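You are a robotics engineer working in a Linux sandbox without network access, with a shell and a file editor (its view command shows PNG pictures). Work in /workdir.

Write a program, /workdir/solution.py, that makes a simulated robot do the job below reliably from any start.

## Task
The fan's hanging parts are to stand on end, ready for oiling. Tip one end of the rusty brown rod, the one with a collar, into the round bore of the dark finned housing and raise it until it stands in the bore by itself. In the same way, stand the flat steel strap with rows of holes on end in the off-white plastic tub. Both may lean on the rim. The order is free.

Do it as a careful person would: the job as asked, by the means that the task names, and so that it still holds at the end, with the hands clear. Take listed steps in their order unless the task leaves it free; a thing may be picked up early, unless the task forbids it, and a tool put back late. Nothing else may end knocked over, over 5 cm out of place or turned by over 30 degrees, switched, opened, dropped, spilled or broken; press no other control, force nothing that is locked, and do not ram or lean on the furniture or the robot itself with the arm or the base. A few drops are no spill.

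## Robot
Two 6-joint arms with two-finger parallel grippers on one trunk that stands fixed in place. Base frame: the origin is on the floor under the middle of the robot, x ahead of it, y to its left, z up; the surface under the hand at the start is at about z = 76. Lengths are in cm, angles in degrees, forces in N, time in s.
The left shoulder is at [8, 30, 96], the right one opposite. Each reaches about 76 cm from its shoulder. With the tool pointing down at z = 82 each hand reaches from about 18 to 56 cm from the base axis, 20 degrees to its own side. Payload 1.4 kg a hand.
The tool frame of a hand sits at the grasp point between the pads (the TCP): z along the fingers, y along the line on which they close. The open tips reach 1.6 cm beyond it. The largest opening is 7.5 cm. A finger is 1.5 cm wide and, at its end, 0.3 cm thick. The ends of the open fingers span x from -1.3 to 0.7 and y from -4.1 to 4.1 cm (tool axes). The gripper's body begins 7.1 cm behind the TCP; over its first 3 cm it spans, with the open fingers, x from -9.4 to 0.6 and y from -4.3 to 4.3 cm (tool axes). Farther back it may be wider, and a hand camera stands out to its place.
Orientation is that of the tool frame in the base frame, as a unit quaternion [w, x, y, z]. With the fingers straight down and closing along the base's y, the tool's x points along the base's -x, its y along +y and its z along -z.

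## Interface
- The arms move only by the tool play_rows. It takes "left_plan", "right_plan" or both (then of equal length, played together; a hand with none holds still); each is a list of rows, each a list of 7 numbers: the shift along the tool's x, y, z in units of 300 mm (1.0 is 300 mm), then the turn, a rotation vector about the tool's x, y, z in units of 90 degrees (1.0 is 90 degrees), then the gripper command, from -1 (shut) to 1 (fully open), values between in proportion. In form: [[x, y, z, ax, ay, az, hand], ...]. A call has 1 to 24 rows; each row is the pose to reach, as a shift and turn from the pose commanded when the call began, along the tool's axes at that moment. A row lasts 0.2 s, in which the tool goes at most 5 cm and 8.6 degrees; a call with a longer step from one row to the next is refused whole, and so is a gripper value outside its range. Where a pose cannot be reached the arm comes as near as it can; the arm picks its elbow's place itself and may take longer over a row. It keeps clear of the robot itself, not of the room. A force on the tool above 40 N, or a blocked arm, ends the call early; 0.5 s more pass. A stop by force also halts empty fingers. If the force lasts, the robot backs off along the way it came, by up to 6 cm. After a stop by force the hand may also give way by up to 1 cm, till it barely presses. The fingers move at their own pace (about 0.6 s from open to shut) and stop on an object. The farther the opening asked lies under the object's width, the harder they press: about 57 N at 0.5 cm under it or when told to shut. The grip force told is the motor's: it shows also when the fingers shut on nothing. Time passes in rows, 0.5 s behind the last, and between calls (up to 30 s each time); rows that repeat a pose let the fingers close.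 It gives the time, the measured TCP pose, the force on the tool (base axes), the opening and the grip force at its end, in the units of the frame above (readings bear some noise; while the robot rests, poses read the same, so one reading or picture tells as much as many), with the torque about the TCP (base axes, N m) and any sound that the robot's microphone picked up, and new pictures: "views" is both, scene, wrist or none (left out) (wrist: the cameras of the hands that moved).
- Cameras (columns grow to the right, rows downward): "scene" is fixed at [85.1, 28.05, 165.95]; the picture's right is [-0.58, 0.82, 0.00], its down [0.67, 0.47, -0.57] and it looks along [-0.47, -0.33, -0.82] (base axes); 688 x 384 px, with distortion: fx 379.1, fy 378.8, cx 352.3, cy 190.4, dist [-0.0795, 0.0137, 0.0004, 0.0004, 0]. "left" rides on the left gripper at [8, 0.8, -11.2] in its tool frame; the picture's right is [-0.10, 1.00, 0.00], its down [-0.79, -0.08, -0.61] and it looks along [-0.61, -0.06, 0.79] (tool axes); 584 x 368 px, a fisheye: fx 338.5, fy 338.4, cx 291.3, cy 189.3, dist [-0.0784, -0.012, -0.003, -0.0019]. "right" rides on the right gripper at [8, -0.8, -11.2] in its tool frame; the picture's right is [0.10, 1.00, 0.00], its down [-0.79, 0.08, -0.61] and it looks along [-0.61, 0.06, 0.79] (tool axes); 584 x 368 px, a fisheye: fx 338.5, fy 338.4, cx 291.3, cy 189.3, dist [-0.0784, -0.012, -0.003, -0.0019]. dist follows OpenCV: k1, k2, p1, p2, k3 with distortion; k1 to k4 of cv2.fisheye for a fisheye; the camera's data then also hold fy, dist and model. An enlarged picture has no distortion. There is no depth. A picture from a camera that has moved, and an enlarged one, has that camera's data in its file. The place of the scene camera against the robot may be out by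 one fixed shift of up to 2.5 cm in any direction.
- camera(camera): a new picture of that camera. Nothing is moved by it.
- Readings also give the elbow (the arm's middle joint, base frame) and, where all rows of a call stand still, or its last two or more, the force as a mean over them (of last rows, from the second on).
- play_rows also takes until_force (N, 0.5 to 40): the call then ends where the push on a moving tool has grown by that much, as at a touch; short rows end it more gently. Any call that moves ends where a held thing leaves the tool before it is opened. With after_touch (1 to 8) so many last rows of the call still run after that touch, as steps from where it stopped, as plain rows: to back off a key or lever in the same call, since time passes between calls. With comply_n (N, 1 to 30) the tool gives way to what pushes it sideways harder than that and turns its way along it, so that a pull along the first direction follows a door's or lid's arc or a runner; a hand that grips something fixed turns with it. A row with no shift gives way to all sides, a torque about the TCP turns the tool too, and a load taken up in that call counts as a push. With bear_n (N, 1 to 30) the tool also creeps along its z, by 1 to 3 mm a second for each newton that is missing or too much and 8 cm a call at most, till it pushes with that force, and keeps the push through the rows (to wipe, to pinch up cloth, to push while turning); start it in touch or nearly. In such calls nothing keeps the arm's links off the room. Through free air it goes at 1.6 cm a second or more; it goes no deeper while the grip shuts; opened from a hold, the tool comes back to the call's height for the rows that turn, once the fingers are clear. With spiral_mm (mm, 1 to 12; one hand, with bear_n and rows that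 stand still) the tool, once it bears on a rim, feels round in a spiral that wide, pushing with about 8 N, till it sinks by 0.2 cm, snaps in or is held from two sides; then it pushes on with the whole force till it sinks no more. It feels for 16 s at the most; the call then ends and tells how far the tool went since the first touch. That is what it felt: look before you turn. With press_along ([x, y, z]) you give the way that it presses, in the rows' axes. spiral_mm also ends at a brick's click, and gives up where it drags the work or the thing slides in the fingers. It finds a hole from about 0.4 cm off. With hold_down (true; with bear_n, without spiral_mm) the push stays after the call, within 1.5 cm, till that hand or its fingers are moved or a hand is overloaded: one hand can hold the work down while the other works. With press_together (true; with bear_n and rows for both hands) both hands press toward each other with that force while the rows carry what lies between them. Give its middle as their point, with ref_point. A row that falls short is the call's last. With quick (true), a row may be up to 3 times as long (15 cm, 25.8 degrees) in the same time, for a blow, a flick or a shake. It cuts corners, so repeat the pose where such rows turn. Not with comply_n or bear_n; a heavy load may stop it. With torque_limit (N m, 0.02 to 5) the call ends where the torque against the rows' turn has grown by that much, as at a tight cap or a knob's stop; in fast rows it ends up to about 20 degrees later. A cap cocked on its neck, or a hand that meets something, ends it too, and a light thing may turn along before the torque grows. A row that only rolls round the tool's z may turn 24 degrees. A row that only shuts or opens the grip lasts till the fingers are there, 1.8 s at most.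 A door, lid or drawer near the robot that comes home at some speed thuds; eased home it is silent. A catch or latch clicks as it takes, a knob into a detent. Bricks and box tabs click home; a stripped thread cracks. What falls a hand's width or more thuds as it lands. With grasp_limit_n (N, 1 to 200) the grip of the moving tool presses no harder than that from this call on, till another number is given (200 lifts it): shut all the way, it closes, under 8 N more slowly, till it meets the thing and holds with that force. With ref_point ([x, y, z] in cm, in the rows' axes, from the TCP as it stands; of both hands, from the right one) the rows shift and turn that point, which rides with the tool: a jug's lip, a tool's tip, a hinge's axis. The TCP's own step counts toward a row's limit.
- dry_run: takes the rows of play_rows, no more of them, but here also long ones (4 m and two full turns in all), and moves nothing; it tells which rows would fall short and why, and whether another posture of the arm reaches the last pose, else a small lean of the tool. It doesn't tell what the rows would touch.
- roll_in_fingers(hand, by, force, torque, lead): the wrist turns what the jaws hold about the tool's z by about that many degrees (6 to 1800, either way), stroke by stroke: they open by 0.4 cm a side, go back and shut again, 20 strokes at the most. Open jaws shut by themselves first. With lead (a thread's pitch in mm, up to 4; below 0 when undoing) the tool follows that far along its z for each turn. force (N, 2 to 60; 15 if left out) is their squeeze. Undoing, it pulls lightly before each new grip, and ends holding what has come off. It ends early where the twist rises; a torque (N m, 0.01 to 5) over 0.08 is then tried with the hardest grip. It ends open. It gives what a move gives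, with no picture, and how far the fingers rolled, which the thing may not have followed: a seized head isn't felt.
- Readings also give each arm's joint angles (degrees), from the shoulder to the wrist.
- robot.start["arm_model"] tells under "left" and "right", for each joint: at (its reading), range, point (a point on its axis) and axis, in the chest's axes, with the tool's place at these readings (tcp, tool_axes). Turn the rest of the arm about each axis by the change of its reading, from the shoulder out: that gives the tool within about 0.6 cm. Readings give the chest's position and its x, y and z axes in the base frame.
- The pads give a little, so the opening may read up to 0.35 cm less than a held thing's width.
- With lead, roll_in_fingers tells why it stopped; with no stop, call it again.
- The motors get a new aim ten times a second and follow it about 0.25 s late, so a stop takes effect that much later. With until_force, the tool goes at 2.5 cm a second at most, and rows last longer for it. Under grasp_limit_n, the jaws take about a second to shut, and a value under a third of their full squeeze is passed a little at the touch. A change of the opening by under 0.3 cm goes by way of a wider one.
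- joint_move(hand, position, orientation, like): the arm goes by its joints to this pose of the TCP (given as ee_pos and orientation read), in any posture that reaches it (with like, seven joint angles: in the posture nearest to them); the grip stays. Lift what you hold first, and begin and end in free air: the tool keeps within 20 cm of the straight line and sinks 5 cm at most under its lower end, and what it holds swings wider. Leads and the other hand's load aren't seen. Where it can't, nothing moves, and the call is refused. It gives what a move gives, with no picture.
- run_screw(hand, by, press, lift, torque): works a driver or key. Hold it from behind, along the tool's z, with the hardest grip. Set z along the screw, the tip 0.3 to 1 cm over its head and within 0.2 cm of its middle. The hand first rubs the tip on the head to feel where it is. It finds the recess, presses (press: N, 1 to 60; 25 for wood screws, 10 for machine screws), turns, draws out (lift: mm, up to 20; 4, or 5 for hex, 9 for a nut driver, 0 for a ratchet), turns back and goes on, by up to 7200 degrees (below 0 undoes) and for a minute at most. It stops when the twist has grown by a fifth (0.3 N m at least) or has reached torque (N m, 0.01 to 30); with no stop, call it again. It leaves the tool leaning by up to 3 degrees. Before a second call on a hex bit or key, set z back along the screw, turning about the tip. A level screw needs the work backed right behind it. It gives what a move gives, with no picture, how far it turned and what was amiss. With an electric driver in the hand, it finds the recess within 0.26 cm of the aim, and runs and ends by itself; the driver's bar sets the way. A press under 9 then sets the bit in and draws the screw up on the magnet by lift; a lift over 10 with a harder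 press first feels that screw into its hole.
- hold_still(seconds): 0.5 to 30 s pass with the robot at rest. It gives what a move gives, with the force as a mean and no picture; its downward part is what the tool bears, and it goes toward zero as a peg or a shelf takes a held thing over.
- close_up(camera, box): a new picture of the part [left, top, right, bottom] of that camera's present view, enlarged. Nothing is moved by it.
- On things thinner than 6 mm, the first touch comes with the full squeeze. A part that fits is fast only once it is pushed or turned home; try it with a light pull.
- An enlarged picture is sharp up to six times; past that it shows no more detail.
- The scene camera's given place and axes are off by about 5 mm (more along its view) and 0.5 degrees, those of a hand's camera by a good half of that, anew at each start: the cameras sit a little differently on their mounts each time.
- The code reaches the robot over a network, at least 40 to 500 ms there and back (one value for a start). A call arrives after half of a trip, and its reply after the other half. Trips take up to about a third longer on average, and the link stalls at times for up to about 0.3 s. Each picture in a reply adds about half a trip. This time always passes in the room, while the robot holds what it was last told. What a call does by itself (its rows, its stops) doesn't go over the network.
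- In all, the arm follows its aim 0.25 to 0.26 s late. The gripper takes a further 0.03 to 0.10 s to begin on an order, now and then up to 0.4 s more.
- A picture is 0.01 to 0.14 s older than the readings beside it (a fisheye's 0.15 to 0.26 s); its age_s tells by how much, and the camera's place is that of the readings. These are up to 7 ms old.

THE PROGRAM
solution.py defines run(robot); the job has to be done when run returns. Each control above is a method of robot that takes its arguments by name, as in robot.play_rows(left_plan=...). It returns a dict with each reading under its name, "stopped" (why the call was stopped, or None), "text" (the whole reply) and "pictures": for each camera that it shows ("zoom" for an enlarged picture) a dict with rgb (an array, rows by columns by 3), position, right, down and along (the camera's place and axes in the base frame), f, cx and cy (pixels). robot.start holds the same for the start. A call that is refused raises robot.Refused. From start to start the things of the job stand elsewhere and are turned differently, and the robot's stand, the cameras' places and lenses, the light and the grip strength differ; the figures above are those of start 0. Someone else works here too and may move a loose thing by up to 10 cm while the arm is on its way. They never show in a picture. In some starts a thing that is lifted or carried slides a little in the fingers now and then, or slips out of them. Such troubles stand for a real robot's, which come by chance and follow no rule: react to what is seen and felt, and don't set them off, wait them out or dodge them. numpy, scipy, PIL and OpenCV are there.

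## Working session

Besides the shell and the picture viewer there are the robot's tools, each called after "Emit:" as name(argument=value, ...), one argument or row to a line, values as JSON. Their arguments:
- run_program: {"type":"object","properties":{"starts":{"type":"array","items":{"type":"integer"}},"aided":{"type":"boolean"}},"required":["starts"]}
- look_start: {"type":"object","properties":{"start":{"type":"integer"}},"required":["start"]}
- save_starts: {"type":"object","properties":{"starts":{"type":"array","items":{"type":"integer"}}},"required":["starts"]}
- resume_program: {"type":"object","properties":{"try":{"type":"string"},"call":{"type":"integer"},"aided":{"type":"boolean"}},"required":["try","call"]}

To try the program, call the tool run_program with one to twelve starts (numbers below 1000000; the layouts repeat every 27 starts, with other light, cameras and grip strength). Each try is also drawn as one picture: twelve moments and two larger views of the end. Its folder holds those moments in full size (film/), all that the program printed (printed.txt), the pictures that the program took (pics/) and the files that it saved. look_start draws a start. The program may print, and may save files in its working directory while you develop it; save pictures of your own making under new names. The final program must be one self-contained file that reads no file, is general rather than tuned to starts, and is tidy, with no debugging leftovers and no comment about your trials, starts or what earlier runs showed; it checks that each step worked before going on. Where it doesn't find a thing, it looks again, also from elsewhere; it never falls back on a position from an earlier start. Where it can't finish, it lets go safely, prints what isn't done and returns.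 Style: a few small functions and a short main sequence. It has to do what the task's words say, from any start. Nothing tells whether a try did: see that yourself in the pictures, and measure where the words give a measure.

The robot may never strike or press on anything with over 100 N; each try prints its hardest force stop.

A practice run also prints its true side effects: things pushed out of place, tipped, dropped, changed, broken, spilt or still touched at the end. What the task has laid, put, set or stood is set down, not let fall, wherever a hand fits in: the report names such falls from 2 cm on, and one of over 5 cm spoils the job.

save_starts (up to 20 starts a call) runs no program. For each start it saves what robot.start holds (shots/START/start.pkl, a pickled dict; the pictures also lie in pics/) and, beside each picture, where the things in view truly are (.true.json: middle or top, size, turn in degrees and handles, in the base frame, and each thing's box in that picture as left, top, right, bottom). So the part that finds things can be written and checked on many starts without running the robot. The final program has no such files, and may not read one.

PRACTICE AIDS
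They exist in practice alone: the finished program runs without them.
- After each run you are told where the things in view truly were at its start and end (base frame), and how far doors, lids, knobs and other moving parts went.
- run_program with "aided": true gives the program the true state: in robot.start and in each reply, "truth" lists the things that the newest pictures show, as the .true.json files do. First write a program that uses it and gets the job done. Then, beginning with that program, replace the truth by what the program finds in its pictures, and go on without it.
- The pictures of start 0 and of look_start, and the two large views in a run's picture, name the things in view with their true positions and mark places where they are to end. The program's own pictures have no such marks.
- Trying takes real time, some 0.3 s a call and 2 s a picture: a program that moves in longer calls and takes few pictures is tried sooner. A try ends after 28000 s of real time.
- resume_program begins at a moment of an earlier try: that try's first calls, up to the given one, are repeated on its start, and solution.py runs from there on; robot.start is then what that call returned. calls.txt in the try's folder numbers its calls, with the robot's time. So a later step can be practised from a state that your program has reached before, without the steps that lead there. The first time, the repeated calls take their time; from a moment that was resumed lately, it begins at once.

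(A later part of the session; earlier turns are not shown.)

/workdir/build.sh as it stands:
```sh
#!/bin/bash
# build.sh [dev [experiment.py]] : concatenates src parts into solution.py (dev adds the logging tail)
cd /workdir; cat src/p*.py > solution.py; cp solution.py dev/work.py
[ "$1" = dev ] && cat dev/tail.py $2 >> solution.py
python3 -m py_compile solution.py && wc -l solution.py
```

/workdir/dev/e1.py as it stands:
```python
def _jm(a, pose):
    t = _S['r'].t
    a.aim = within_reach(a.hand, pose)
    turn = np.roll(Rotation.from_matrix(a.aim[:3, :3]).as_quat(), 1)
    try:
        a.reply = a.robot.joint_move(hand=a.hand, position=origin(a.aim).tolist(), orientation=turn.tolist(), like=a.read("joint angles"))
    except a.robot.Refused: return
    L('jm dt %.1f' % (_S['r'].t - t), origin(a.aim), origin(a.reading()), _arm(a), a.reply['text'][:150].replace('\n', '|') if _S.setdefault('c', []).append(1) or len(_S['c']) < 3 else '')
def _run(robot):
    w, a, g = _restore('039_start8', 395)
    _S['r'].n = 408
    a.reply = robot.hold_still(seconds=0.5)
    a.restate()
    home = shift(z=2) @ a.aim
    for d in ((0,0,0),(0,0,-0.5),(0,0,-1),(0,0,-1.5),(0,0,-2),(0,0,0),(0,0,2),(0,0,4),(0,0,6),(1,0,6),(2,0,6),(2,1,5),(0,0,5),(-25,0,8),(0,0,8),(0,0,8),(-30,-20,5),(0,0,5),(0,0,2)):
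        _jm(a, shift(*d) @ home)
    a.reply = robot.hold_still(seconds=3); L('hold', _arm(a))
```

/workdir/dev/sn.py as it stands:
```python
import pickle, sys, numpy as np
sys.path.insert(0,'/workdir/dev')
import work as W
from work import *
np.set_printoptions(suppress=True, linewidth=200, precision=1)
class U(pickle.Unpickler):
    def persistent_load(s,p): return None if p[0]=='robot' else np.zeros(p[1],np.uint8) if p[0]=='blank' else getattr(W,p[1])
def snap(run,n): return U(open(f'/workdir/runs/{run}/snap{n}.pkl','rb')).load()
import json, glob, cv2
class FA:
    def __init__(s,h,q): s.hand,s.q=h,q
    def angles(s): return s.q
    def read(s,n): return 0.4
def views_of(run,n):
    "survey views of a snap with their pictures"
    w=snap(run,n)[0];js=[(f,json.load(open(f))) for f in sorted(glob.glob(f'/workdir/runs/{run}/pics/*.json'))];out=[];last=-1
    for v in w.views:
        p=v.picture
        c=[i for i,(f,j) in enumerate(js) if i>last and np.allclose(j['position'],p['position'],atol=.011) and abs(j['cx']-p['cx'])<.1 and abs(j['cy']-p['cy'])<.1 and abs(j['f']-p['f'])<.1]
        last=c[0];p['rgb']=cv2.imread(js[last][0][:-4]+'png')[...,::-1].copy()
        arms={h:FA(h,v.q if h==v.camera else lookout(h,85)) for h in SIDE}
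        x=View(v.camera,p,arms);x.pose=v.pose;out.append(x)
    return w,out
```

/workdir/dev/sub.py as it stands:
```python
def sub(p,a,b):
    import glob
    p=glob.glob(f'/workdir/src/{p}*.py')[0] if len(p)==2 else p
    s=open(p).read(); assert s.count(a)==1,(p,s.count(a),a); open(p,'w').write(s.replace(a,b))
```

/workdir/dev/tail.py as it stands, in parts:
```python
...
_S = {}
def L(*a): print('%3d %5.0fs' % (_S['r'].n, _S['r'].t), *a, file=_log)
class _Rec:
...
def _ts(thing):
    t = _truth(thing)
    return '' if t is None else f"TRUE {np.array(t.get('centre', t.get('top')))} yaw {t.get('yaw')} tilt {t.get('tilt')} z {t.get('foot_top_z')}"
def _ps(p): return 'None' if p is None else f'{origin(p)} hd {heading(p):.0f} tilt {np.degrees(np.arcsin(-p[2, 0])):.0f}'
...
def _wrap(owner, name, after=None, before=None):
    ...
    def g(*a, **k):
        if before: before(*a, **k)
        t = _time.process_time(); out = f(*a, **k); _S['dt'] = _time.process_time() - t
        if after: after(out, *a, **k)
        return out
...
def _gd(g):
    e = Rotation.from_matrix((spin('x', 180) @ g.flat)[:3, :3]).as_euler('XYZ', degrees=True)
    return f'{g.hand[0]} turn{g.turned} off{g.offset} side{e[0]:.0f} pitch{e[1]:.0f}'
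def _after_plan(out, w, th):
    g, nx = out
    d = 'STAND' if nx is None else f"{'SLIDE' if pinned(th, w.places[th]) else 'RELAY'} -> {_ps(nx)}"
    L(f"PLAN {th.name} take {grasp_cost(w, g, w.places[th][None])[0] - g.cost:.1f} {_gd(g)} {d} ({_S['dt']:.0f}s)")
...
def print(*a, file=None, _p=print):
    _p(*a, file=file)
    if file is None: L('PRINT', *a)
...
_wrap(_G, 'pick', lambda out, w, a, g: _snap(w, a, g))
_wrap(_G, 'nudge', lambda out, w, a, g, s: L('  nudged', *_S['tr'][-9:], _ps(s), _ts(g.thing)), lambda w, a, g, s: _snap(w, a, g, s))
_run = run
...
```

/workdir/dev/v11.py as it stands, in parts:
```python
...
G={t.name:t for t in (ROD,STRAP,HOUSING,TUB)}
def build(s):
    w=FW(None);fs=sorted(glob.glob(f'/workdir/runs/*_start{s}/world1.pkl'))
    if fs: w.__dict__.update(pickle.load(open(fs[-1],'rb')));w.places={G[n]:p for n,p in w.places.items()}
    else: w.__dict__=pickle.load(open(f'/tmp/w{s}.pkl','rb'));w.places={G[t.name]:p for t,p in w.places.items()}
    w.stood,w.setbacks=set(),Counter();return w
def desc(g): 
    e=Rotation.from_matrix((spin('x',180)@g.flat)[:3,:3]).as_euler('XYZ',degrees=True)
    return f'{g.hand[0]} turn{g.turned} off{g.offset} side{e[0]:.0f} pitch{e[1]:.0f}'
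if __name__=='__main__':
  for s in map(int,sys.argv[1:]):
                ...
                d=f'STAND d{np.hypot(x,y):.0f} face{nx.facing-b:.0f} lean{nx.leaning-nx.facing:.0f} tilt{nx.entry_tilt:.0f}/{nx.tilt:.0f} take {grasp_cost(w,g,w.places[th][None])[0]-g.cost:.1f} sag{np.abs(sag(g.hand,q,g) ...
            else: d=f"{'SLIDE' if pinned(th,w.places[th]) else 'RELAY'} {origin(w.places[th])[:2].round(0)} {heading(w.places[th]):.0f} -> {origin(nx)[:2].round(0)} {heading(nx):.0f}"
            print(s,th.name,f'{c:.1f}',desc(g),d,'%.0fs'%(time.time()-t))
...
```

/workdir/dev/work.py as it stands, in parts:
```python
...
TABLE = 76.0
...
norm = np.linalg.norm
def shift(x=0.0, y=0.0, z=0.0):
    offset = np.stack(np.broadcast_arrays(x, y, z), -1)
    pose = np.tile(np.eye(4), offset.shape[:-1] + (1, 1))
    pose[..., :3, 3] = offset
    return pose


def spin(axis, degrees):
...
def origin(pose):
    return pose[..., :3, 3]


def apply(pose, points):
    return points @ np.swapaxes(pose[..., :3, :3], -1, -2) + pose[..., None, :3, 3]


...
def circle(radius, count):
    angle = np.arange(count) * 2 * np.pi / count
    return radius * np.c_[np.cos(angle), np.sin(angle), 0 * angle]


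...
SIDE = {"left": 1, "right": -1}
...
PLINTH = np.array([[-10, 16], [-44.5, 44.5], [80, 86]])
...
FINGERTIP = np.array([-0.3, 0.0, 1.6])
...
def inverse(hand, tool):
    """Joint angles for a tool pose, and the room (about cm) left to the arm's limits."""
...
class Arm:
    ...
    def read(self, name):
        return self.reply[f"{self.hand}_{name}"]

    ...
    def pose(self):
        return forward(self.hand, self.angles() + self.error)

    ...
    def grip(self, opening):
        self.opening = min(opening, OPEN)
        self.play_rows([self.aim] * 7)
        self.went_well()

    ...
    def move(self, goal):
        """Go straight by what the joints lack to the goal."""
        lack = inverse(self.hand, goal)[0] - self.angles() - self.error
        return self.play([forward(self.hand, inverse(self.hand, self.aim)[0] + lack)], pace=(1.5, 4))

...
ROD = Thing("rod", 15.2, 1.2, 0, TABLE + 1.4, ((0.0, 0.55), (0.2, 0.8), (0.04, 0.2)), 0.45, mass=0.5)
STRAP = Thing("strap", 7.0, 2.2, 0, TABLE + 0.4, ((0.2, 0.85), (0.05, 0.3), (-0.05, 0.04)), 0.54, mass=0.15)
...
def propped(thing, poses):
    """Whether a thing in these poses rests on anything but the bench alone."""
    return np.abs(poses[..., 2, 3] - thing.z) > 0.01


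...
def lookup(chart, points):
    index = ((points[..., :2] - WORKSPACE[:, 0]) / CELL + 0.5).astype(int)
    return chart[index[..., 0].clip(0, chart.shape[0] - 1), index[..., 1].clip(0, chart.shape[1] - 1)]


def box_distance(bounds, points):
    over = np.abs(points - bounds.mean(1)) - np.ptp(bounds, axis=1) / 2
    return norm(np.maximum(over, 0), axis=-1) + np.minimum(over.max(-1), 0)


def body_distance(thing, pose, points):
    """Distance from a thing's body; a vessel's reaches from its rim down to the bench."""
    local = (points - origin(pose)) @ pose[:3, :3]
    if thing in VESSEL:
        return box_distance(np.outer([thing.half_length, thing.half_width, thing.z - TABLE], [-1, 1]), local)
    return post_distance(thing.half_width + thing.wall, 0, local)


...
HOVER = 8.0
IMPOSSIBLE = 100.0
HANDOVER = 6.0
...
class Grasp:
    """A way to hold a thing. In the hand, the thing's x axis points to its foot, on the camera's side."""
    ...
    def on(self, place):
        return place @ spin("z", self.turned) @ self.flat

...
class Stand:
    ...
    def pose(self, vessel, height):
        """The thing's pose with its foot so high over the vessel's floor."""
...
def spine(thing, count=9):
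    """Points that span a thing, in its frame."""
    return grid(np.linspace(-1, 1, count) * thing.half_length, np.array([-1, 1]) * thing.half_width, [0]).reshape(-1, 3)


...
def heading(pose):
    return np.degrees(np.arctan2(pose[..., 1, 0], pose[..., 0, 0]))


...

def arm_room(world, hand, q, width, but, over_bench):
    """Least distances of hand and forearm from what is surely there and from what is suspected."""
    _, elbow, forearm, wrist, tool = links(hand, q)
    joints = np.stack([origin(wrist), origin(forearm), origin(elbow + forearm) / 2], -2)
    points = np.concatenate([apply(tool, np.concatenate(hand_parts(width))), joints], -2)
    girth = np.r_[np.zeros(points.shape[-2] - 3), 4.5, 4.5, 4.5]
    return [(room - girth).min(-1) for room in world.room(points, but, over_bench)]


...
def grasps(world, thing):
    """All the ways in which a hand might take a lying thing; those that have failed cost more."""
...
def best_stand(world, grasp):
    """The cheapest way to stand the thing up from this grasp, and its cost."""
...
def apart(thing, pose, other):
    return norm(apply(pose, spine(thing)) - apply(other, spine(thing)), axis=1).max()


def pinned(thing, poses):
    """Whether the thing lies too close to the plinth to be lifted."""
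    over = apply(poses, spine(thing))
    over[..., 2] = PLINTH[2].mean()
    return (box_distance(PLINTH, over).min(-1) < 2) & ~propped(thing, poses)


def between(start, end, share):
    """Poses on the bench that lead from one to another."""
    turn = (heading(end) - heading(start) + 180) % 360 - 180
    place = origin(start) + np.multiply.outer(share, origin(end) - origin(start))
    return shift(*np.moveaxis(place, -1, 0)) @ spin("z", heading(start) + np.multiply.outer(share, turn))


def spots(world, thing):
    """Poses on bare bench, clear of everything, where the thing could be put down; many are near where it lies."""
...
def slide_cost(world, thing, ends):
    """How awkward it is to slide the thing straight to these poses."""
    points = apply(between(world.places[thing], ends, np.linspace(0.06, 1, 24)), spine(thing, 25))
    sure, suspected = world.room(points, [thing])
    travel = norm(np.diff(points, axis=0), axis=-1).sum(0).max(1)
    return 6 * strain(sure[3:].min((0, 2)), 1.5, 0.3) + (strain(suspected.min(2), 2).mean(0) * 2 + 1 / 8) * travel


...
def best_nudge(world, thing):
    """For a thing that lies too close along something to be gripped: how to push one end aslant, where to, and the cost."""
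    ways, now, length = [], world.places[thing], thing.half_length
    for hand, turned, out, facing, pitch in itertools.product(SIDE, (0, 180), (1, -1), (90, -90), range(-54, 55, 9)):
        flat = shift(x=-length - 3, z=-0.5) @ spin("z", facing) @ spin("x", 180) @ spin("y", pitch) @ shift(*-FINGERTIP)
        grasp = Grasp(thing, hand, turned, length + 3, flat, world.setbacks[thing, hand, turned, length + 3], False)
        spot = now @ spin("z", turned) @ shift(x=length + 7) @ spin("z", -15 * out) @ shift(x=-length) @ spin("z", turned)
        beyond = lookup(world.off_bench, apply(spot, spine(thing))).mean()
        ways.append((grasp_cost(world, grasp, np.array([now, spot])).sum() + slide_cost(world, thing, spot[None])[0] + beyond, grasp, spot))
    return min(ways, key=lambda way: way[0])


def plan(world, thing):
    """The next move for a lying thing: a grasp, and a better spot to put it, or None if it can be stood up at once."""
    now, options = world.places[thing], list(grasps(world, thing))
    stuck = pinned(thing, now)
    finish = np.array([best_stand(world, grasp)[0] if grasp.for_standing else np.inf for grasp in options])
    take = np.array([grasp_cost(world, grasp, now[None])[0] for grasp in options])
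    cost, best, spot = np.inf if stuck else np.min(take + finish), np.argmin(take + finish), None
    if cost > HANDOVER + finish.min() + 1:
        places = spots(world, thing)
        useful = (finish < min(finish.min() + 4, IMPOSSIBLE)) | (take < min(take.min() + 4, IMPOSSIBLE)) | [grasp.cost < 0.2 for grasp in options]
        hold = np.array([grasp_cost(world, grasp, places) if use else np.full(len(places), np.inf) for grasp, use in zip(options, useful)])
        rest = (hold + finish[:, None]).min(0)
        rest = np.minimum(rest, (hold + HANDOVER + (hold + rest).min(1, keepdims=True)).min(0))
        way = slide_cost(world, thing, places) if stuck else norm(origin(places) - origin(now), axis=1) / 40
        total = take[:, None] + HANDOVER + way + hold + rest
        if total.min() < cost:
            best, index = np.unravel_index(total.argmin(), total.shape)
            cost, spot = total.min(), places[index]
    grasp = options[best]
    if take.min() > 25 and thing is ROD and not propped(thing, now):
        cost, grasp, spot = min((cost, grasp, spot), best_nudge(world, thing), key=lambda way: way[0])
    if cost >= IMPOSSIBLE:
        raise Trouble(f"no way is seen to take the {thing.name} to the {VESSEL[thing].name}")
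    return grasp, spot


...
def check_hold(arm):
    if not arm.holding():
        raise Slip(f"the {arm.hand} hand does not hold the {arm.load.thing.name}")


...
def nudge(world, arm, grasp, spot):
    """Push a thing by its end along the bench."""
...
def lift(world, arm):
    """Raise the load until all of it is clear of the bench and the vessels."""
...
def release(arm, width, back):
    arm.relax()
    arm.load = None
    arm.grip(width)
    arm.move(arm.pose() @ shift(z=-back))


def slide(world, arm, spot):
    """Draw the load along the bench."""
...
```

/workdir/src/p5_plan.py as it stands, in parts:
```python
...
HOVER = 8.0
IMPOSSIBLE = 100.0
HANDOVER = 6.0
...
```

```bash
cd /workdir/dev; cat sub.py mkres.sh; python3 - <<'E'
from sub import sub
sub('p5','''    for_standing: bool
    swing: float = 0.0      # how far the foot has since sunk about the grip

    @property
    def pushing(self):
        return self.offset > self.thing.half_length
''','''    for_standing: bool = False
    pushing: bool = False   # the fingers are shut, and only push the thing
    swing: float = 0.0      # how far the foot has since sunk about the grip
''')
sub('p5','''def grasp_cost(world, grasp, places):''','''def push(world, thing, hand, turned, offset, height, facing, pitch):
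    """A way to set the shut fingertips on a thing, or beyond its end."""
    flat = shift(x=-offset, z=height) @ spin("z", facing) @ spin("x", 180) @ spin("y", pitch) @ shift(*-FINGERTIP)
    return Grasp(thing, hand, turned, offset, flat, 4 + world.setbacks[thing, hand, turned, offset], pushing=True)


def drags(world, thing):
    """Ways to press on a flat thing, so as to drag it out of a place too tight for a grasp."""
    ways = itertools.product(SIDE, (0, 180), (2, 4.5), [0], range(0, 360, 20), (-20, 0, 20))
    return [push(world, thing, *way) for way in ways if thing is STRAP and not propped(thing, world.places[thing])]


def grasp_cost(world, grasp, places):''')
sub('p5','''        flat = shift(x=-length - 3, z=-0.5) @ spin("z", facing) @ spin("x", 180) @ spin("y", pitch) @ shift(*-FINGERTIP)
        grasp = Grasp(thing, hand, turned, length + 3, flat, world.setbacks[thing, hand, turned, length + 3], False)
''','''        grasp = push(world, thing, hand, turned, length + 3, -0.5, facing, pitch)
''')
sub('p5','''list(grasps(world, thing))
''','''[*grasps(world, thing), *drags(world, thing)]
''')
sub('p5','''        way = slide_cost(world, thing, places) if stuck else norm(origin(places) - origin(now), axis=1) / 40
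''','''        sliding = [[stuck or grasp.pushing] for grasp in options]
        way = np.where(sliding, slide_cost(world, thing, places), norm(origin(places) - origin(now), axis=1) / 40)
''')
sub('p6','''def pick(world, arm, grasp):
    thing = grasp.thing
''','''def touch(world, arm, grasp):
    """Lower the fingers until they bear lightly on the bench or the thing. Returns how far short of the plan that is."""
    thing = grasp.thing
''')
sub('p6','''    arm.grip(0)
    arm.load = replace(grasp, flat=grasp.flat @ shift(z=-height * propped(thing, place)))
    check_hold(arm)
''','''    return height


def pick(world, arm, grasp):
    short = touch(world, arm, grasp) * propped(grasp.thing, world.places[grasp.thing])
    arm.grip(0)
    arm.load = replace(grasp, flat=grasp.flat @ shift(z=-short))
    check_hold(arm)
''')
sub('p6','''def slide(world, arm, spot):
    """Draw the load along the bench."""
    load, start = arm.load, world.places[arm.load.thing]
    level = shift(z=arm.pose()[2, 3] + 0.4 - load.on(start)[2, 3])
    for place in between(start, spot, np.linspace(0, 1, int(apart(load.thing, start, spot) / 2) + 2)):
        arm.move(level @ load.on(place))
    release(arm, load.opening, HOVER)
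    world.places[load.thing] = spot
''','''def slide(world, arm, grasp, spot):
    """Draw a thing along the bench, gripped or under the fingertips."""
    start = world.places[grasp.thing]
    (touch if grasp.pushing else pick)(world, arm, grasp)
    level = shift(z=arm.pose()[2, 3] + (0 if grasp.pushing else 0.4) - grasp.on(start)[2, 3])
    for place in between(start, spot, np.linspace(0, 1, int(apart(grasp.thing, start, spot) / 2) + 2)):
        arm.move(level @ grasp.on(place))
    release(arm, grasp.opening, HOVER)
    world.places[grasp.thing] = spot
''')
sub('p6','''    if grasp.pushing:
        return nudge(world, arm, grasp, spot)
    pick(world, arm, grasp)
    if spot is not None and pinned(grasp.thing, world.places[grasp.thing]):
        return slide(world, arm, spot)
    lift(world, arm)
''','''    if grasp.pushing and grasp.thing is ROD:
        return nudge(world, arm, grasp, spot)
    if spot is not None and (grasp.pushing or pinned(grasp.thing, world.places[grasp.thing])):
        return slide(world, arm, grasp, spot)
    pick(world, arm, grasp)
    lift(world, arm)
''')
E
cd ..; ./build.sh dev; cd dev; cat > t8.py <<'E'
from sn import *
from v11 import desc
import time
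w=snap('044_start104',90)[0]
t=time.time();g,sp=plan(w,STRAP);print(desc(g),g.pushing,g.cost,grasp_cost(w,g,w.places[STRAP][None]),origin(sp),heading(sp),time.time()-t)
D=drags(w,STRAP);c=np.array([grasp_cost(w,d,w.places[STRAP][None])[0] for d in D])
for i in np.argsort(c)[:8]:
    T=D[i].on(w.places[STRAP]);q=inverse(D[i].hand,T)[0]
    print(c[i].round(1),D[i].turned,D[i].offset,heading(T).round(),T[:3,2].round(2),arm_room(w,'left',q,.4,[STRAP],False),q)
E
python3 t8.py
```

```text
def sub(p,a,b):
    import glob
    p=glob.glob(f'/workdir/src/{p}*.py')[0] if len(p)==2 else p
    s=open(p).read(); assert s.count(a)==1,(p,s.count(a),a); open(p,'w').write(s.replace(a,b))
#!/bin/bash
# mkres.sh RUN SNAP CALL : build a solution that resumes the main loop from a snapshot
cat > /workdir/dev/e1.py <<F
def _init(self, robot):
    w = _restore('$1', $2)[0]; _S['r'].n = $3
    self.__dict__.update(w.__dict__); self.setbacks, self.patience = Counter(), 7.0
    reply = robot.hold_still(seconds=0.5)
    for a in self.arms.values():
        a.reply, a.load = reply, None
        a.restate()
World.__init__ = _init
raise_hands = lambda w: None
F
cd /workdir; ./build.sh dev dev/e1.py
1453 solution.py
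l turn180 off2 side20 pitch-3 True 4 [14.14] [23.08 41.24 76.4 ] -96.16023035443443 7.014809846878052
13.1 180 4.5 163.0 [-0.33  0.1  -0.94] [np.float64(1.218046415422549), np.float64(-0.5693626501907829)] [ 50.36  22.38 137.56  28.03  18.4  -66.06]
14.1 180 2 -17.0 [ 0.33 -0.1  -0.94] [np.float64(0.9221719877000751), np.float64(-1.256933374167583)] [100.84  20.31 141.22  28.12 -17.6   60.66]
20.6 180 2 -157.0 [-0.31 -0.13 -0.94] [np.float64(1.2891825631806597), np.float64(-1.7094297946096806)] [ 58.81  28.63 127.39  40.42  11.54 -34.14]
20.7 180 4.5 -177.0 [ 0.34  0.02 -0.94] [np.float64(2.1139096006216747), np.float64(-3.0463630242112365)] [ 79.87   9.16 146.23  19.88 -19.46 -76.06]
21.7 180 4.5 -177.0 [-0.34 -0.02 -0.94] [np.float64(2.4522186793468066), np.float64(-2.3638588388693527)] [ 54.21  27.87 128.33  36.64  15.46 -49.46]
25.4 180 4.5 -17.0 [-0. -0. -1.] [np.float64(2.2638453365529756), np.float64(-3.4574145408933625)] [ 83.98  12.79 142.41  24.79   0.    79.02]
25.5 180 4.5 3.0 [ 0.34  0.02 -0.94] [np.float64(1.683786036295949), np.float64(-2.7399446505596643)] [ 99.64  16.71 146.69  19.   -19.86  82.94]
27.0 180 4.5 3.0 [ 0. -0. -1.] [np.float64(1.8644936423098812), np.float64(-3.631435283193023)] [ 84.04  10.31 145.74  23.95  -0.    98.96]
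```

```bash
cd /workdir/dev; cat > t9.py <<'E'
from v11 import *
from multiprocessing import Pool
def one(s):
    w=build(s);P=w.places[STRAP];out=[]
    rng=np.random.default_rng(s)
    for k in range(24):
        a=k*15;r=rng.uniform(6,10);p=shift(r*np.cos(np.radians(a)),r*np.sin(np.radians(a)))@P
        pts=apply(p,spine(STRAP))
        under=box_distance(PLINTH,pts*(1,1,0)+(0,0,83))<6
        if ((lookup(w.ceiling,pts)>TABLE+4)&~under).mean()>0.05 or body_distance(ROD,w.places[ROD],pts).min()<0.3: continue
        w.places[STRAP]=p
        g=min(grasp_cost(w,x,p[None])[0] for x in grasps(w,STRAP))
        d=ds=np.nan
        if g>6:
            D=drags(w,STRAP)
            d=min(grasp_cost(w,x,p[None])[0] for x in D)
            ds=min(grasp_cost(w,replace(x,flat=x.flat@shift(*FINGERTIP)@spin('x',sd)@shift(*-FINGERTIP)),p[None])[0] for x in D for sd in (-20,20))
            out.append(f'({p[0,3]:.0f},{p[1,3]:.0f}) g{g:.0f} d{d:.0f} s{ds:.0f}')
        else: out.append('.')
    return s,round(heading(P)),' '.join(out)
if __name__=='__main__':
    for r in Pool(4).map(one,[3,11,15,18,23,16,22,14]): print(*r)
E
time python3 t9.py
```

```text
multiprocessing.pool.RemoteTraceback: 
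"""
Traceback (most recent call last):
  File "/workdir/dev/t9.py", line 4, in one
    w=build(s);P=w.places[STRAP];out=[]
                 ~~~~~~~~^^^^^^^
KeyError: Thing(name='strap', half_length=7.0, half_width=2.2, rounding=0, z=76.4, colour=((0.2, 0.85), (0.05, 0.3), (-0.05, 0.04)), least_fit=0.54, mass=0.15, depth=0.0, wall=0.0, play=0.0)
"""

The above exception was the direct cause of the following exception:

Traceback (most recent call last):
  File "/workdir/dev/t9.py", line 22, in <module>
    for r in Pool(4).map(one,[3,11,15,18,23,16,22,14]): print(*r)
             ~~~~~~~~~~~^^^^^^^^^^^^^^^^^^^^^^^^^^^^^^
KeyError: Thing(name='strap', half_length=7.0, half_width=2.2, rounding=0, z=76.4, colour=((0.2, 0.85), (0.05, 0.3), (-0.05, 0.04)), least_fit=0.54, mass=0.15, depth=0.0, wall=0.0, play=0.0)

real	2m13.223s
user	4m8.834s
sys	0m0.459s
```

```bash
cd /workdir/dev; nproc; python3 - <<'E'
s=open('v11.py').read()
s=s.replace("fs=sorted(glob.glob(f'/workdir/runs/*_start{s}/world1.pkl'))","fs=[f for f in sorted(glob.glob(f'/workdir/runs/*_start{s}/world1.pkl')) if len(pickle.load(open(f,'rb'))['places'])==4]")
open('v11.py','w').write(s)
E
time OMP_NUM_THREADS=1 python3 t9.py
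```

```text
2multiprocessing.pool.RemoteTraceback: 
"""
Traceback (most recent call last):
  File "/workdir/dev/t9.py", line 4, in one
    w=build(s);P=w.places[STRAP];out=[]
  File "/workdir/dev/v11.py", line 5, in build
    w=FW(None);fs=[f for f in sorted(glob.glob(f'/workdir/runs/*_start{s}/world1.pkl')) if len(pickle.load(open(f,'rb'))['places'])==4]
                                                                                               ~~~~~~~~~~~^^^^^^^^^^^^^^
EOFError: Ran out of input
"""

The above exception was the direct cause of the following exception:

Traceback (most recent call last):
  File "/workdir/dev/t9.py", line 22, in <module>
    for r in Pool(4).map(one,[3,11,15,18,23,16,22,14]): print(*r)
             ~~~~~~~~~~~^^^^^^^^^^^^^^^^^^^^^^^^^^^^^^
EOFError: Ran out of input

real	2m16.501s
user	4m15.699s
sys	0m0.561s
```

```bash
cd /workdir/dev; find ../runs -name 'world1.pkl' -size -1k -delete; sed -i 's/Pool(4).map/Pool(2).imap/; s/print(\*r)/print(*r,flush=True)/' t9.py; python3 -c "
from v11 import *
for s in [3,11,15,18,23,16,22,14]: print(s,origin(build(s).places[STRAP]))
" && time OMP_NUM_THREADS=1 python3 t9.py
```

```text
Traceback (most recent call last):
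  File "<string>", line 3, in <module>
    for s in [3,11,15,18,23,16,22,14]: print(s,origin(build(s).places[STRAP]))
                                                      ~~~~~^^^
  File "/workdir/dev/v11.py", line 5, in build
    w=FW(None);fs=[f for f in sorted(glob.glob(f'/workdir/runs/*_start{s}/world1.pkl')) if len(pickle.load(open(f,'rb'))['places'])==4]
                                                                                               ~~~~~~~~~~~^^^^^^^^^^^^^^
EOFError: Ran out of input
```

```bash
cd /workdir/dev; python3 - <<'E'
s=open('v11.py').read()
s=s.replace("if len(pickle.load(open(f,'rb'))['places'])==4]","if os.path.getsize(f)>1000 and len(pickle.load(open(f,'rb'))['places'])==4]")
open('v11.py','w').write(s)
E
python3 -c "
from v11 import *
for s in [3,11,15,18,23,16,22,14]: print(s,origin(build(s).places[STRAP]))
" && time OMP_NUM_THREADS=1 python3 t9.py
```

```text
Traceback (most recent call last):
  File "<string>", line 3, in <module>
    for s in [3,11,15,18,23,16,22,14]: print(s,origin(build(s).places[STRAP]))
                                                      ~~~~~^^^
  File "/workdir/dev/v11.py", line 5, in build
    w=FW(None);fs=[f for f in sorted(glob.glob(f'/workdir/runs/*_start{s}/world1.pkl')) if os.path.getsize(f)>1000 and len(pickle.load(open(f,'rb'))['places'])==4]
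                                                                                                                           ~~~~~~~~~~~^^^^^^^^^^^^^^
EOFError: Ran out of input
```

```bash
cd /workdir/dev; python3 - <<'E'
s=open('v11.py').read()
s=s.replace("if os.path.getsize(f)>1000 and len(pickle.load(open(f,'rb'))['places'])==4]","if _ok(f)]").replace("def build(s):","def _ok(f):\n    try: return len(pickle.load(open(f,'rb'))['places'])==4\n    except Exception: return False\ndef build(s):")
open('v11.py','w').write(s)
E
python3 -c "
from v11 import *
for s in [3,11,15,18,23,16,22,14]: print(s,origin(build(s).places[STRAP]))
" && time OMP_NUM_THREADS=1 python3 t9.py
```

```text
3 [16.62 48.98 76.4 ]
11 [21.25 49.03 76.4 ]
15 [18.28 42.   76.4 ]
18 [18.67 48.74 76.4 ]
23 [17.89 50.48 76.4 ]
16 [25.99 50.6  76.4 ]
22 [25.29 41.5  76.4 ]
14 [29.09 43.47 76.4 ]
3 26 . . . (23,55) g8 d4 s4 . . . . . . . . (9,47) g307 d5 s4 (9,45) g309 d7 s6 (10,42) g302 d307 s307 . (14,41) g21 d6 s5 (17,40) g28 d4 s4 (18,42) g7 d4 s4 . . . .
11 -41 . . . . . . . (15,53) g17 d4 s4 (13,51) g26 d4 s4 (13,49) g29 d5 s4 (14,47) g31 d6 s4 (16,46) g309 d5 s4 (15,43) g309 d6 s6 (17,42) g10 d5 s4 . . . . . . .
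15 -2 . . . . . . . . . (11,49) g310 d4 s4 (10,47) g311 d7 s7 (9,44) g313 d307 s307 (10,42) g307 d306 s308 (9,39) g309 d307 s308 . (12,35) g304 d307 s308 . . . . .
18 -31 . . . (9,49) g22 d5 s9 (9,46) g306 d13 s8 (10,44) g315 d29 s27 (14,44) g327 d6 s6 (14,41) g311 d6 s6 . . . . . . .
23 63 . . . (22,55) g14 d4 s4 (12,47) g28 d7 s5 (13,45) g29 d6 s5 (14,43) g26 d6 s5 . . . . . . .
16 15 . . . . . (20,54) g16 d4 s4 (18,53) g14 d4 s4 . . . . . . . . . . . .
22 48 . . . . . . . . . . . . (19,35) g25 d6 s4 (21,35) g28 d6 s6
14 21 (38,43) g9 d4 s4 . . . . . . . . . . . . . . . . . (37,41) g10 d4 s4
real	2m5.447s
user	3m55.393s
sys	0m0.347s
```

```bash
cd /workdir/dev; python3 - <<'E'
from sub import sub
sub('p5','''    return Grasp(thing, hand, turned, offset, flat, 4 + world.setbacks[thing, hand, turned, offset], pushing=True)
''','''    return Grasp(thing, hand, turned, offset, flat, 4 + (pitch / 30) ** 2 + world.setbacks[thing, hand, turned, offset], pushing=True)
''')
sub('p5','''(2, 4.5), [0], range(0, 360, 20), (-20, 0, 20))''','''(2, 4, 5.7), [0], range(0, 360, 20), (-40, -20, 0, 20, 40))''')
sub('p5','''def plan(world, thing):
    """The next move for a lying thing: a grasp, and a better spot to put it, or None if it can be stood up at once."""
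    now, options = world.places[thing], [*grasps(world, thing), *drags(world, thing)]
    stuck = pinned(thing, now)
    finish = np.array([best_stand(world, grasp)[0] if grasp.for_standing else np.inf for grasp in options])
    take = np.array([grasp_cost(world, grasp, now[None])[0] for grasp in options])
    cost, best, spot = np.inf if stuck else np.min(take + finish), np.argmin(take + finish), None
    if cost > HANDOVER + finish.min() + 1:
        places = spots(world, thing)
        useful = (finish < min(finish.min() + 4, IMPOSSIBLE)) | (take < min(take.min() + 4, IMPOSSIBLE)) | [grasp.cost < 0.2 for grasp in options]
        hold = np.array([grasp_cost(world, grasp, places) if use else np.full(len(places), np.inf) for grasp, use in zip(options, useful)])
        rest = (hold + finish[:, None]).min(0)
        rest = np.minimum(rest, (hold + HANDOVER + (hold + rest).min(1, keepdims=True)).min(0))
        sliding = [[stuck or grasp.pushing] for grasp in options]
        way = np.where(sliding, slide_cost(world, thing, places), norm(origin(places) - origin(now), axis=1) / 40)
        total = take[:, None] + HANDOVER + way + hold + rest
        if total.min() < cost:
            best, index = np.unravel_index(total.argmin(), total.shape)
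            cost, spot = total.min(), places[index]
    grasp = options[best]
    if take.min() > 25 and thing is ROD and not propped(thing, now):
        cost, grasp, spot = min((cost, grasp, spot), best_nudge(world, thing), key=lambda way: way[0])
    if cost >= IMPOSSIBLE:
''','''def slides(world, grasp):
    """Whether the thing stays on the bench while this grasp moves it."""
    return grasp.pushing or pinned(grasp.thing, world.places[grasp.thing])


def sweep_cost(world, grasp, spot):
    """How much more awkward the hand is in the middle of a slide than at its ends."""
    costs = grasp_cost(world, grasp, between(world.places[grasp.thing], spot, np.linspace(0, 1, 9)))
    return min(costs.max() - costs[[0, -1]].max(), 25)


def best_relay(world, thing, options, take, finish):
    """The cost, grasp and spot of the best first move, given what each grasp costs to take and to stand the thing with."""
    places = spots(world, thing)
    useful = (finish < min(finish.min() + 4, IMPOSSIBLE)) | (take < min(take.min() + 4, IMPOSSIBLE)) | [grasp.cost < 0.2 for grasp in options]
    options, take, finish = list(itertools.compress(options, useful)), take[useful, None], finish[useful, None]
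    hold = np.array([grasp_cost(world, grasp, places) for grasp in options])
    rest = (hold + finish).min(0)
    rest = np.minimum(rest, (hold + HANDOVER + (hold + rest).min(1, keepdims=True)).min(0))
    sliding = np.array([slides(world, grasp) for grasp in options])
    way = np.where(sliding[:, None], slide_cost(world, thing, places), norm(origin(places) - origin(world.places[thing]), axis=1) / 40)
    total = take + HANDOVER + way + hold + rest
    pairs = zip(*np.unravel_index(np.argsort(total, None)[:200], total.shape))
    return cheapest((total[n, m] + (sweep_cost(world, options[n], places[m]) if sliding[n] else 0), options[n], places[m]) for n, m in pairs)


def plan(world, thing):
    """The next move for a lying thing: a grasp, and a better spot to put it, or None if it can be stood up at once."""
    now, options = world.places[thing], [*grasps(world, thing), *drags(world, thing)]
    finish = np.array([best_stand(world, grasp)[0] if grasp.for_standing else np.inf for grasp in options])
    take = np.array([grasp_cost(world, grasp, now[None])[0] for grasp in options])
    moves = [(np.inf if pinned(thing, now) else np.min(take + finish), options[np.argmin(take + finish)], None)]
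    if moves[0][0] > HANDOVER + finish.min() + 1:
        moves.append(best_relay(world, thing, options, take, finish))
    if take.min() > 25 and thing is ROD and not propped(thing, now):
        moves.append(best_nudge(world, thing))
    cost, grasp, spot = cheapest(moves)
    if cost >= IMPOSSIBLE:
''')
sub('p5','''    return min(ways, key=lambda way: way[0])
''','''    return cheapest(ways)
''')
sub('p5','''def arm_room(''','''def cheapest(moves):
    return min(moves, key=lambda move: move[0])


def arm_room(''')
sub('p6','''    if spot is not None and (grasp.pushing or pinned(grasp.thing, world.places[grasp.thing])):''','''    if slides(world, grasp):''')
s=open('v11.py').read()
s=s.replace("return f'{g.hand[0]} turn","return f'{\"PUSH \"*g.pushing}{g.hand[0]} turn").replace("'SLIDE' if pinned(th,w.places[th])","'SLIDE' if slides(w,g)")
open('v11.py','w').write(s)
s=open('tail.py').read()
s=s.replace("return f'{g.hand[0]} turn","return f'{\"PUSH \"*g.pushing}{g.hand[0]} turn").replace("'SLIDE' if pinned(th, w.places[th])","'SLIDE' if slides(w, g)")
s=s.replace("_wrap(_G, 'nudge'","_wrap(_G, 'slide', lambda out, w, a, g, s: L('  slid', *_S['tr'][-9:], _ps(s), _ts(g.thing)))\n_wrap(_G, 'nudge'")
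open('tail.py','w').write(s)
E
cd ..; ./build.sh dev; cd dev; python3 t8.py | head -4; export OMP_NUM_THREADS=1; (python3 v11.py 0 1 2 3 5 11 12 > /tmp/a.txt &  python3 v11.py 15 17 18 20 21 23 26 > /tmp/b.txt; wait); cat /tmp/a.txt /tmp/b.txt | cut -c1-130
```

```text
1473 solution.py
l turn180 off4.7 side-0 pitch12 False 1.2975206611570247 [28.3] [26.45 39.04 76.4 ] 67.57272137919682 8.474463939666748
14.3 180 4 3.0 [ 0.64  0.03 -0.77] [np.float64(1.1915298613644851), np.float64(-0.23793633076467322)] [112.46  31.66 141.49  22.46 -37.31  65.24]
14.6 180 2 -17.0 [ 0.33 -0.1  -0.94] [np.float64(0.9221719877000751), np.float64(-1.256933374167583)] [100.84  20.31 141.22  28.12 -17.6   60.66]
15.6 180 4 -177.0 [-0.64 -0.03 -0.77] [np.float64(2.394804390825122), np.float64(2.4997981477674593)] [ 47.12  44.24 115.24  51.59  26.58 -36.61]
0 strap 1.0 l turn0 off4.7 side-0 pitch22 STAND d75 face0 lean0 tilt24/10 take 0.8 sag2.1 spare6.8 room2.4/3.2 6s
0 rod 0.0 r turn180 off7 side-18 pitch0 SLIDE [19. -6.] 78 -> [27. -5.] 80 9s
0 rod 0.5 l turn0 off3 side-0 pitch0 STAND d76 face0 lean45 tilt22/9 take 0.0 sag6.4 spare4.7 room3.1/4.1 6s
1 strap 5.2 r turn180 off4.7 side-0 pitch0 STAND d30 face50 lean180 tilt24/22 take 2.0 sag0.8 spare6.0 room1.8/2.7 10s
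1 rod 0.0 r turn180 off-1.5 side-0 pitch12 SLIDE [ 21. -13.] 11 -> [ 46. -19.] -44 8s
1 rod 0.3 r turn0 off3 side-0 pitch12 STAND d57 face-10 lean90 tilt9/9 take 0.2 sag5.9 spare10.6 room3.2/4.1 5s
2 strap 1.1 l turn0 off4.7 side-0 pitch22 STAND d78 face10 lean0 tilt24/10 take 0.6 sag2.1 spare3.9 room2.4/6.3 6s
2 rod 0.0 r turn180 off1 side-0 pitch12 SLIDE [23. -8.] 49 -> [30. -7.] 61 11s
2 rod 0.6 l turn0 off3 side-0 pitch0 STAND d77 face10 lean315 tilt22/9 take 0.0 sag6.4 spare4.0 room3.1/4.3 5s
3 strap 0.0 l turn180 off3.5 side-0 pitch12 SLIDE [17. 49.] 26 -> [21. 53.] 15 11s
3 strap 0.8 l turn180 off4.7 side-0 pitch12 STAND d49 face0 lean180 tilt10/10 take 0.0 sag1.6 spare12.5 room2.4/3.6 6s
3 rod 0.7 l turn0 off3 side-0 pitch0 STAND d54 face-20 lean270 tilt9/9 take 0.0 sag5.3 spare6.0 room3.1/4.1 5s
5 strap 0.8 l turn180 off4.7 side-0 pitch0 STAND d65 face0 lean180 tilt10/10 take 0.0 sag1.8 spare7.9 room2.4/11.2 6s
5 rod 0.0 l turn180 off1 side-0 pitch12 SLIDE [23.  9.] -38 -> [28. 18.] -87 10s
5 rod 1.3 l turn0 off1 side-0 pitch12 STAND d73 face0 lean0 tilt9/9 take 0.0 sag6.2 spare3.2 room1.8/3.2 5s
11 strap 0.8 l turn180 off4.7 side-0 pitch0 STAND d49 face10 lean180 tilt10/10 take 0.0 sag1.7 spare6.6 room2.4/3.1 6s
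11 rod 0.0 l turn180 off3 side-0 pitch0 SLIDE [20. 15.] 46 -> [34. -1.] -55 7s
11 rod 0.0 r turn180 off1 side-0 pitch0 RELAY [34. -1.] -55 -> [31.  5.] 98 10s
11 rod 1.5 l turn0 off1 side-0 pitch12 STAND d53 face-20 lean0 tilt9/9 take 0.0 sag5.6 spare4.4 room1.8/3.2 5s
12 strap 0.8 l turn180 off4.7 side-0 pitch0 STAND d66 face10 lean180 tilt10/10 take 0.0 sag1.7 spare6.2 room2.4/3.9 6s
12 rod 0.0 l turn0 off-1.5 side18 pitch0 RELAY [21. -2.] 90 -> [26.  1.] 93 8s
12 rod 1.3 l turn0 off1 side-0 pitch12 STAND d73 face0 lean0 tilt9/9 take 0.0 sag6.2 spare3.2 room1.8/3.2 5s
15 strap 0.0 l turn180 off3.5 side-0 pitch12 SLIDE [18. 42.] -2 -> [19. 49.] -5 10s
15 strap 0.8 l turn180 off4.7 side-0 pitch12 STAND d53 face0 lean180 tilt10/10 take 0.0 sag1.6 spare13.9 room2.4/3.0 6s
15 rod 0.8 l turn0 off3 side-0 pitch0 STAND d53 face-20 lean270 tilt9/9 take 0.0 sag5.3 spare5.6 room3.1/4.1 5s
17 strap 1.1 l turn180 off4.7 side-0 pitch0 STAND d68 face20 lean180 tilt10/10 take 0.0 sag1.7 spare3.3 room2.4/4.1 7s
17 rod 0.0 l turn180 off3 side-0 pitch12 SLIDE [24. -4.] 55 -> [30. -5.] 63 11s
17 rod 0.4 l turn0 off3 side-0 pitch0 STAND d72 face0 lean45 tilt9/9 take 0.1 sag6.3 spare4.1 room3.1/4.0 5s
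18 strap 0.8 l turn180 off4.7 side-0 pitch12 STAND d53 face0 lean180 tilt10/10 take 0.0 sag1.6 spare13.9 room2.4/5.9 7s
18 rod 0.0 PUSH l turn0 off18.2 side27 pitch0 SLIDE [18. 14.] 89 -> [22. 22.] 104 10s
18 rod 0.0 l turn0 off1 side18 pitch0 SLIDE [22. 22.] 104 -> [25. 20.] 96 8s
18 rod 1.4 l turn0 off1 side-0 pitch12 STAND d54 face-10 lean0 tilt9/9 take 0.0 sag6.0 spare4.2 room1.8/3.2 6s
20 strap 0.0 r turn180 off0 side-0 pitch-20 RELAY [ 57. -13.] -19 -> [ 55. -14.] -44 10s
20 strap 1.1 r turn0 off4.7 side-0 pitch12 STAND d32 face-30 lean180 tilt10/10 take 0.1 sag1.3 spare4.8 room2.4/2.9 5s
20 rod 0.0 r turn180 off5 side-0 pitch12 SLIDE [ 17. -19.] -31 -> [ 32. -13.] 50 7s
20 rod 0.0 r turn180 off1 side-0 pitch0 RELAY [ 32. -13.] 50 -> [41. -9.] -40 11s
20 rod 1.3 r turn0 off1 side-0 pitch12 STAND d58 face10 lean0 tilt9/9 take 0.0 sag6.1 spare5.5 room1.8/2.7 5s
21 strap 0.8 l turn180 off4.7 side-0 pitch0 STAND d61 face10 lean180 tilt10/10 take 4.6 sag1.7 spare11.1 room2.4/3.0 6s
21 rod 1.6 l turn0 off5 side-0 pitch24 STAND d72 face0 lean0 tilt22/9 take 5.1 sag6.7 spare6.6 room5.7/5.8 10s
23 strap 0.0 PUSH l turn180 off2 side-0 pitch0 SLIDE [18. 50.] 63 -> [27. 46.] 39 10s
23 strap 0.8 l turn180 off4.7 side-0 pitch0 STAND d55 face10 lean180 tilt10/10 take 0.0 sag1.7 spare8.6 room2.4/3.0 6s
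23 rod 0.0 l turn0 off-1.5 side18 pitch-10 RELAY [22. 11.] 86 -> [26. 14.] 102 7s
23 rod 1.4 l turn0 off1 side-0 pitch12 STAND d54 face-10 lean0 tilt9/9 take 0.0 sag6.0 spare4.2 room1.8/3.2 5s
26 strap 1.7 r turn180 off4.7 side-0 pitch0 STAND d34 face40 lean180 tilt10/10 take 0.0 sag1.2 spare4.7 room2.4/3.5 6s
26 rod 0.0 r turn0 off3 side-0 pitch0 SLIDE [ 26. -13.] -128 -> [ 50. -13.] -71 10s
26 rod 0.6 r turn0 off3 side-0 pitch0 STAND d54 face-20 lean270 tilt9/9 take 0.0 sag5.3 spare6.2 room3.1/4.1 4s
```

```bash
cd /workdir/dev; python3 - <<'E'
from sub import sub
sub('p5','np.clip(wanted - room, 0, 3 * wanted)','np.clip(wanted - room, 0, 4.5 * wanted)')
E
cd ..; ./build.sh dev; cd dev; cat >> t8.py <<'E'
cs=grasp_cost(w,g,between(w.places[STRAP],sp,np.linspace(0,1,9)));print(cs)
E
python3 t8.py | sed -n '1,3p;$p'; cd ..; grep -n "close_up" runs/044_start104/calls.txt | sed -n '12,20p'; grep -n "" runs/044_start104/calls.txt | sed -n '60,72p'
```

```text
1473 solution.py
PUSH l turn180 off2 side20 pitch-3 True 4.444444444444445 [14.58] [28.01 40.96 76.4 ] -101.85246239351696 10.256663799285889
14.3 180 4 3.0 [ 0.64  0.03 -0.77] [np.float64(1.1915298613644851), np.float64(-0.23793633076467322)] [112.46  31.66 141.49  22.46 -37.31  65.24]
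14.6 180 2 -17.0 [ 0.33 -0.1  -0.94] [np.float64(0.9221719877000751), np.float64(-1.256933374167583)] [100.84  20.31 141.22  28.12 -17.6   60.66]
[ 14.58  34.87  68.29 636.48   6.71   4.45   4.44   4.57   7.41]
84:84 242.6 s close_up
85:85 242.8 s close_up
86:86 243.0 s close_up
87:87 243.2 s close_up
88:88 243.4 s close_up
89:89 243.6 s close_up
90:90 243.8 s close_up
94:94 283.0 s close_up
97:97 292.9 s close_up
60:60 183.2 s play_rows
61:61 183.3 s camera
62:62 188.2 s play_rows
63:63 188.3 s camera
64:64 194.7 s play_rows
65:65 199.8 s play_rows
66:66 199.9 s camera
67:67 204.6 s play_rows
68:68 204.7 s camera
69:69 207.9 s play_rows
70:70 208.0 s camera
71:71 212.8 s play_rows
72:72 212.9 s camera
```

```bash
cd /workdir/dev; cat > t8.py <<'E'
from sn import *
from v11 import desc
import time
w=snap('044_start104',90)[0];now=w.places[STRAP]
D=drags(w,STRAP);c=np.array([grasp_cost(w,d,now[None])[0] for d in D])
P=spots(w,STRAP);sc=slide_cost(w,STRAP,P);near=np.argsort(sc)[:60]
print(len(P),np.c_[origin(P[near])[:,:2],heading(P[near]),sc[near]][:8])
for i in np.argsort(c)[:6]:
    cs=grasp_cost(w,D[i],between(now,P[near],np.linspace(0,1,9)).reshape(-1,4,4)).reshape(9,-1)
    j=(cs.max(0)+cs[-1]+sc[near]).argmin()
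    print(c[i].round(1),desc(D[i]),heading(D[i].on(now)).round(),origin(P[near[j]]),heading(P[near[j]]).round(),sc[near[j]].round(1),cs[:,j].round(0))
    for a in (-20,0,20):
        e=shift(12*np.cos(np.radians(a)),12*np.sin(np.radians(a)))@now
        print('     ',a,grasp_cost(w,D[i],between(now,e,np.linspace(0,1,7))).round(0),slide_cost(w,STRAP,e[None]),pinned(STRAP,e))
E
python3 t8.py
```

```text
372 [[  28.01   40.96 -101.85   31.89]
 [  22.92   40.07  -91.21   33.86]
 [  23.08   41.24  -96.16   36.3 ]
 [  28.07   45.88 -107.35   50.06]
 [  26.45   39.04   67.57   57.5 ]
 [  32.56   41.81   36.33   69.81]
 [  24.77   40.81   74.63   70.23]
 [  26.42   41.28   33.65   75.63]]
14.3 PUSH l turn180 off4 side36 pitch-19 3.0 [23.08 41.24 76.4 ] -96.0 36.3 [14. 42. 68. 69. 52. 16.  6.  7.  8.]
      -20 [ 14. 622. 623. 618. 621. 626. 631.] [91.92] True
      0 [14. 22. 32. 41. 48. 53. 61.] [144.19] True
      20 [14. 25. 50. 53. 67. 67. 67.] [305.62] False
14.6 PUSH l turn180 off2 side20 pitch-3 -17.0 [28.07 45.88 76.4 ] -107.0 50.1 [15. 40. 66. 59. 18.  4.  4.  4.  7.]
      -20 [ 15. 617. 622. 624. 632. 623. 621.] [91.92] True
      0 [15. 20. 31. 34. 49. 60. 48.] [144.19] True
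      20 [15. 20. 37. 54. 64. 64. 65.] [305.62] False
15.6 PUSH l turn180 off4 side-36 pitch19 -177.0 [26.42 41.28 76.4 ] 34.0 75.6 [16.  6.  6.  6.  6.  7. 12. 22. 18.]
      -20 [ 16.   6.   6.   6.   7.   7. 309.] [91.92] True
      0 [ 16.   6.   6.   6.   7. 309. 311.] [144.19] True
      20 [ 16.   6.   6.   7.  12. 310. 313.] [305.62] False
18.0 PUSH l turn180 off4 side36 pitch-19 -177.0 [27.85 47.73 76.4 ] 62.0 130.2 [18. 22. 34. 30. 22. 12.  7.  6.  6.]
      -20 [ 18.  20. 622. 615. 618. 622. 619.] [91.92] True
      0 [18. 22. 33. 36. 28. 19.  9.] [144.19] True
      20 [18. 30. 41. 59. 55. 48. 48.] [305.62] False
19.5 PUSH l turn180 off4 side17 pitch-10 -177.0 [31.12 45.6  76.4 ] 23.0 108.4 [20. 28. 14. 14. 23. 31. 14.  5.  4.]
      -20 [ 20.  22. 618. 612. 615. 612. 616.] [91.92] True
      0 [20. 25. 27. 19.  9.  5.  4.] [144.19] True
      20 [20. 28. 41. 37. 25. 23. 38.] [305.62] False
20.2 PUSH l turn180 off4 side17 pitch-10 3.0 [28.07 45.88 76.4 ] -107.0 50.1 [20. 38. 67. 34. 10.  4.  4.  4.  5.]
      -20 [ 20. 623. 617. 615. 618. 623. 610.] [91.92] True
      0 [20. 25. 23. 34. 30. 34. 37.] [144.19] True
      20 [20. 34. 39. 53. 58. 54. 66.] [305.62] False
```

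```bash
cd /workdir/dev; python3 - <<'E'
from sub import sub
s=open('/workdir/src/p5_plan.py').read()
a=s.index('def sweep_cost');b=s.index('def plan(')
s=s[:a]+'''def sweep_cost(world, grasp, spot):
    """How much more awkward the hand is in the middle of a slide than at its ends."""
    costs = grasp_cost(world, grasp, between(world.places[grasp.thing], spot, np.linspace(0, 1, 9)))
    return costs.max() - costs[[0, -1]].max()


def best_relay(world, thing, options, take, finish):
    """The cost, grasp and spot of the best first move, given what each grasp costs to take and to stand the thing with."""
    useful = (finish < min(finish.min() + 4, IMPOSSIBLE)) | (take < min(take.min() + 4, IMPOSSIBLE)) | [grasp.cost < 0.2 for grasp in options]
    options, take, finish = list(itertools.compress(options, useful)), take[useful, None], finish[useful, None]
    now, clear = world.places[thing], spots(world, thing)
    places = np.concatenate([clear, shift(*np.r_[circle(5, 18), circle(9, 18), circle(14, 18)].T) @ now])
    hold = np.array([grasp_cost(world, grasp, places) for grasp in options])
    rest = np.where(pinned(thing, places), np.inf, hold + finish).min(0)
    rest = np.minimum(rest, (hold + HANDOVER + (hold + rest)[:, :len(clear)].min(1, keepdims=True)).min(0))
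    sliding, pushing = np.array([(slides(world, grasp), grasp.pushing) for grasp in options]).T[..., None]
    way = np.where(sliding, slide_cost(world, thing, places) / (1 + 4 * pushing), norm(origin(places) - origin(now), axis=1) / 40)
    total = np.where(pushing == (np.arange(len(places)) >= len(clear)), take + HANDOVER + way + hold + rest, np.inf)
    best = (np.inf, None, None)
    for n, m in zip(*np.unravel_index(np.argsort(total, None)[:1000], total.shape)):
        if total[n, m] < best[0]:
            best = cheapest([best, (total[n, m] + (sweep_cost(world, options[n], places[m]) if sliding[n] else 0), options[n], places[m])])
    return best


'''+s[b:]
s=s.replace('IMPOSSIBLE = 100.0','IMPOSSIBLE = 250.0')
open('/workdir/src/p5_plan.py','w').write(s)
E
cd ..; ./build.sh dev; cd dev; cat > t8.py <<'E'
from sn import *
from v11 import desc
import time
w=snap('044_start104',90)[0]
for k in range(4):
    t=time.time();g,sp=plan(w,STRAP);now=w.places[STRAP]
    if sp is None: print('STAND',desc(g));break
    print(desc(g),heading(g.on(now)).round(),origin(sp),heading(sp).round(),grasp_cost(w,g,between(now,sp,np.linspace(0,1,9))).round(),slide_cost(w,STRAP,sp[None]),time.time()-t)
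    w.places[STRAP]=sp
E
python3 t8.py
```

```text
1477 solution.py
PUSH l turn180 off4 side-36 pitch19 -177.0 [21.04 39.23 76.4 ] 63.0 [16.  7.  6.  6.  6.  6.  6.  7.  7.] [45.75] 8.370639324188232
l turn180 off4.7 side-0 pitch12 -117.0 [26.45 39.04 76.4 ] 68.0 [2. 2. 1. 1. 1. 1. 1. 1. 1.] [0.7] 13.729382991790771
STAND l turn180 off4.7 side-0 pitch0
```

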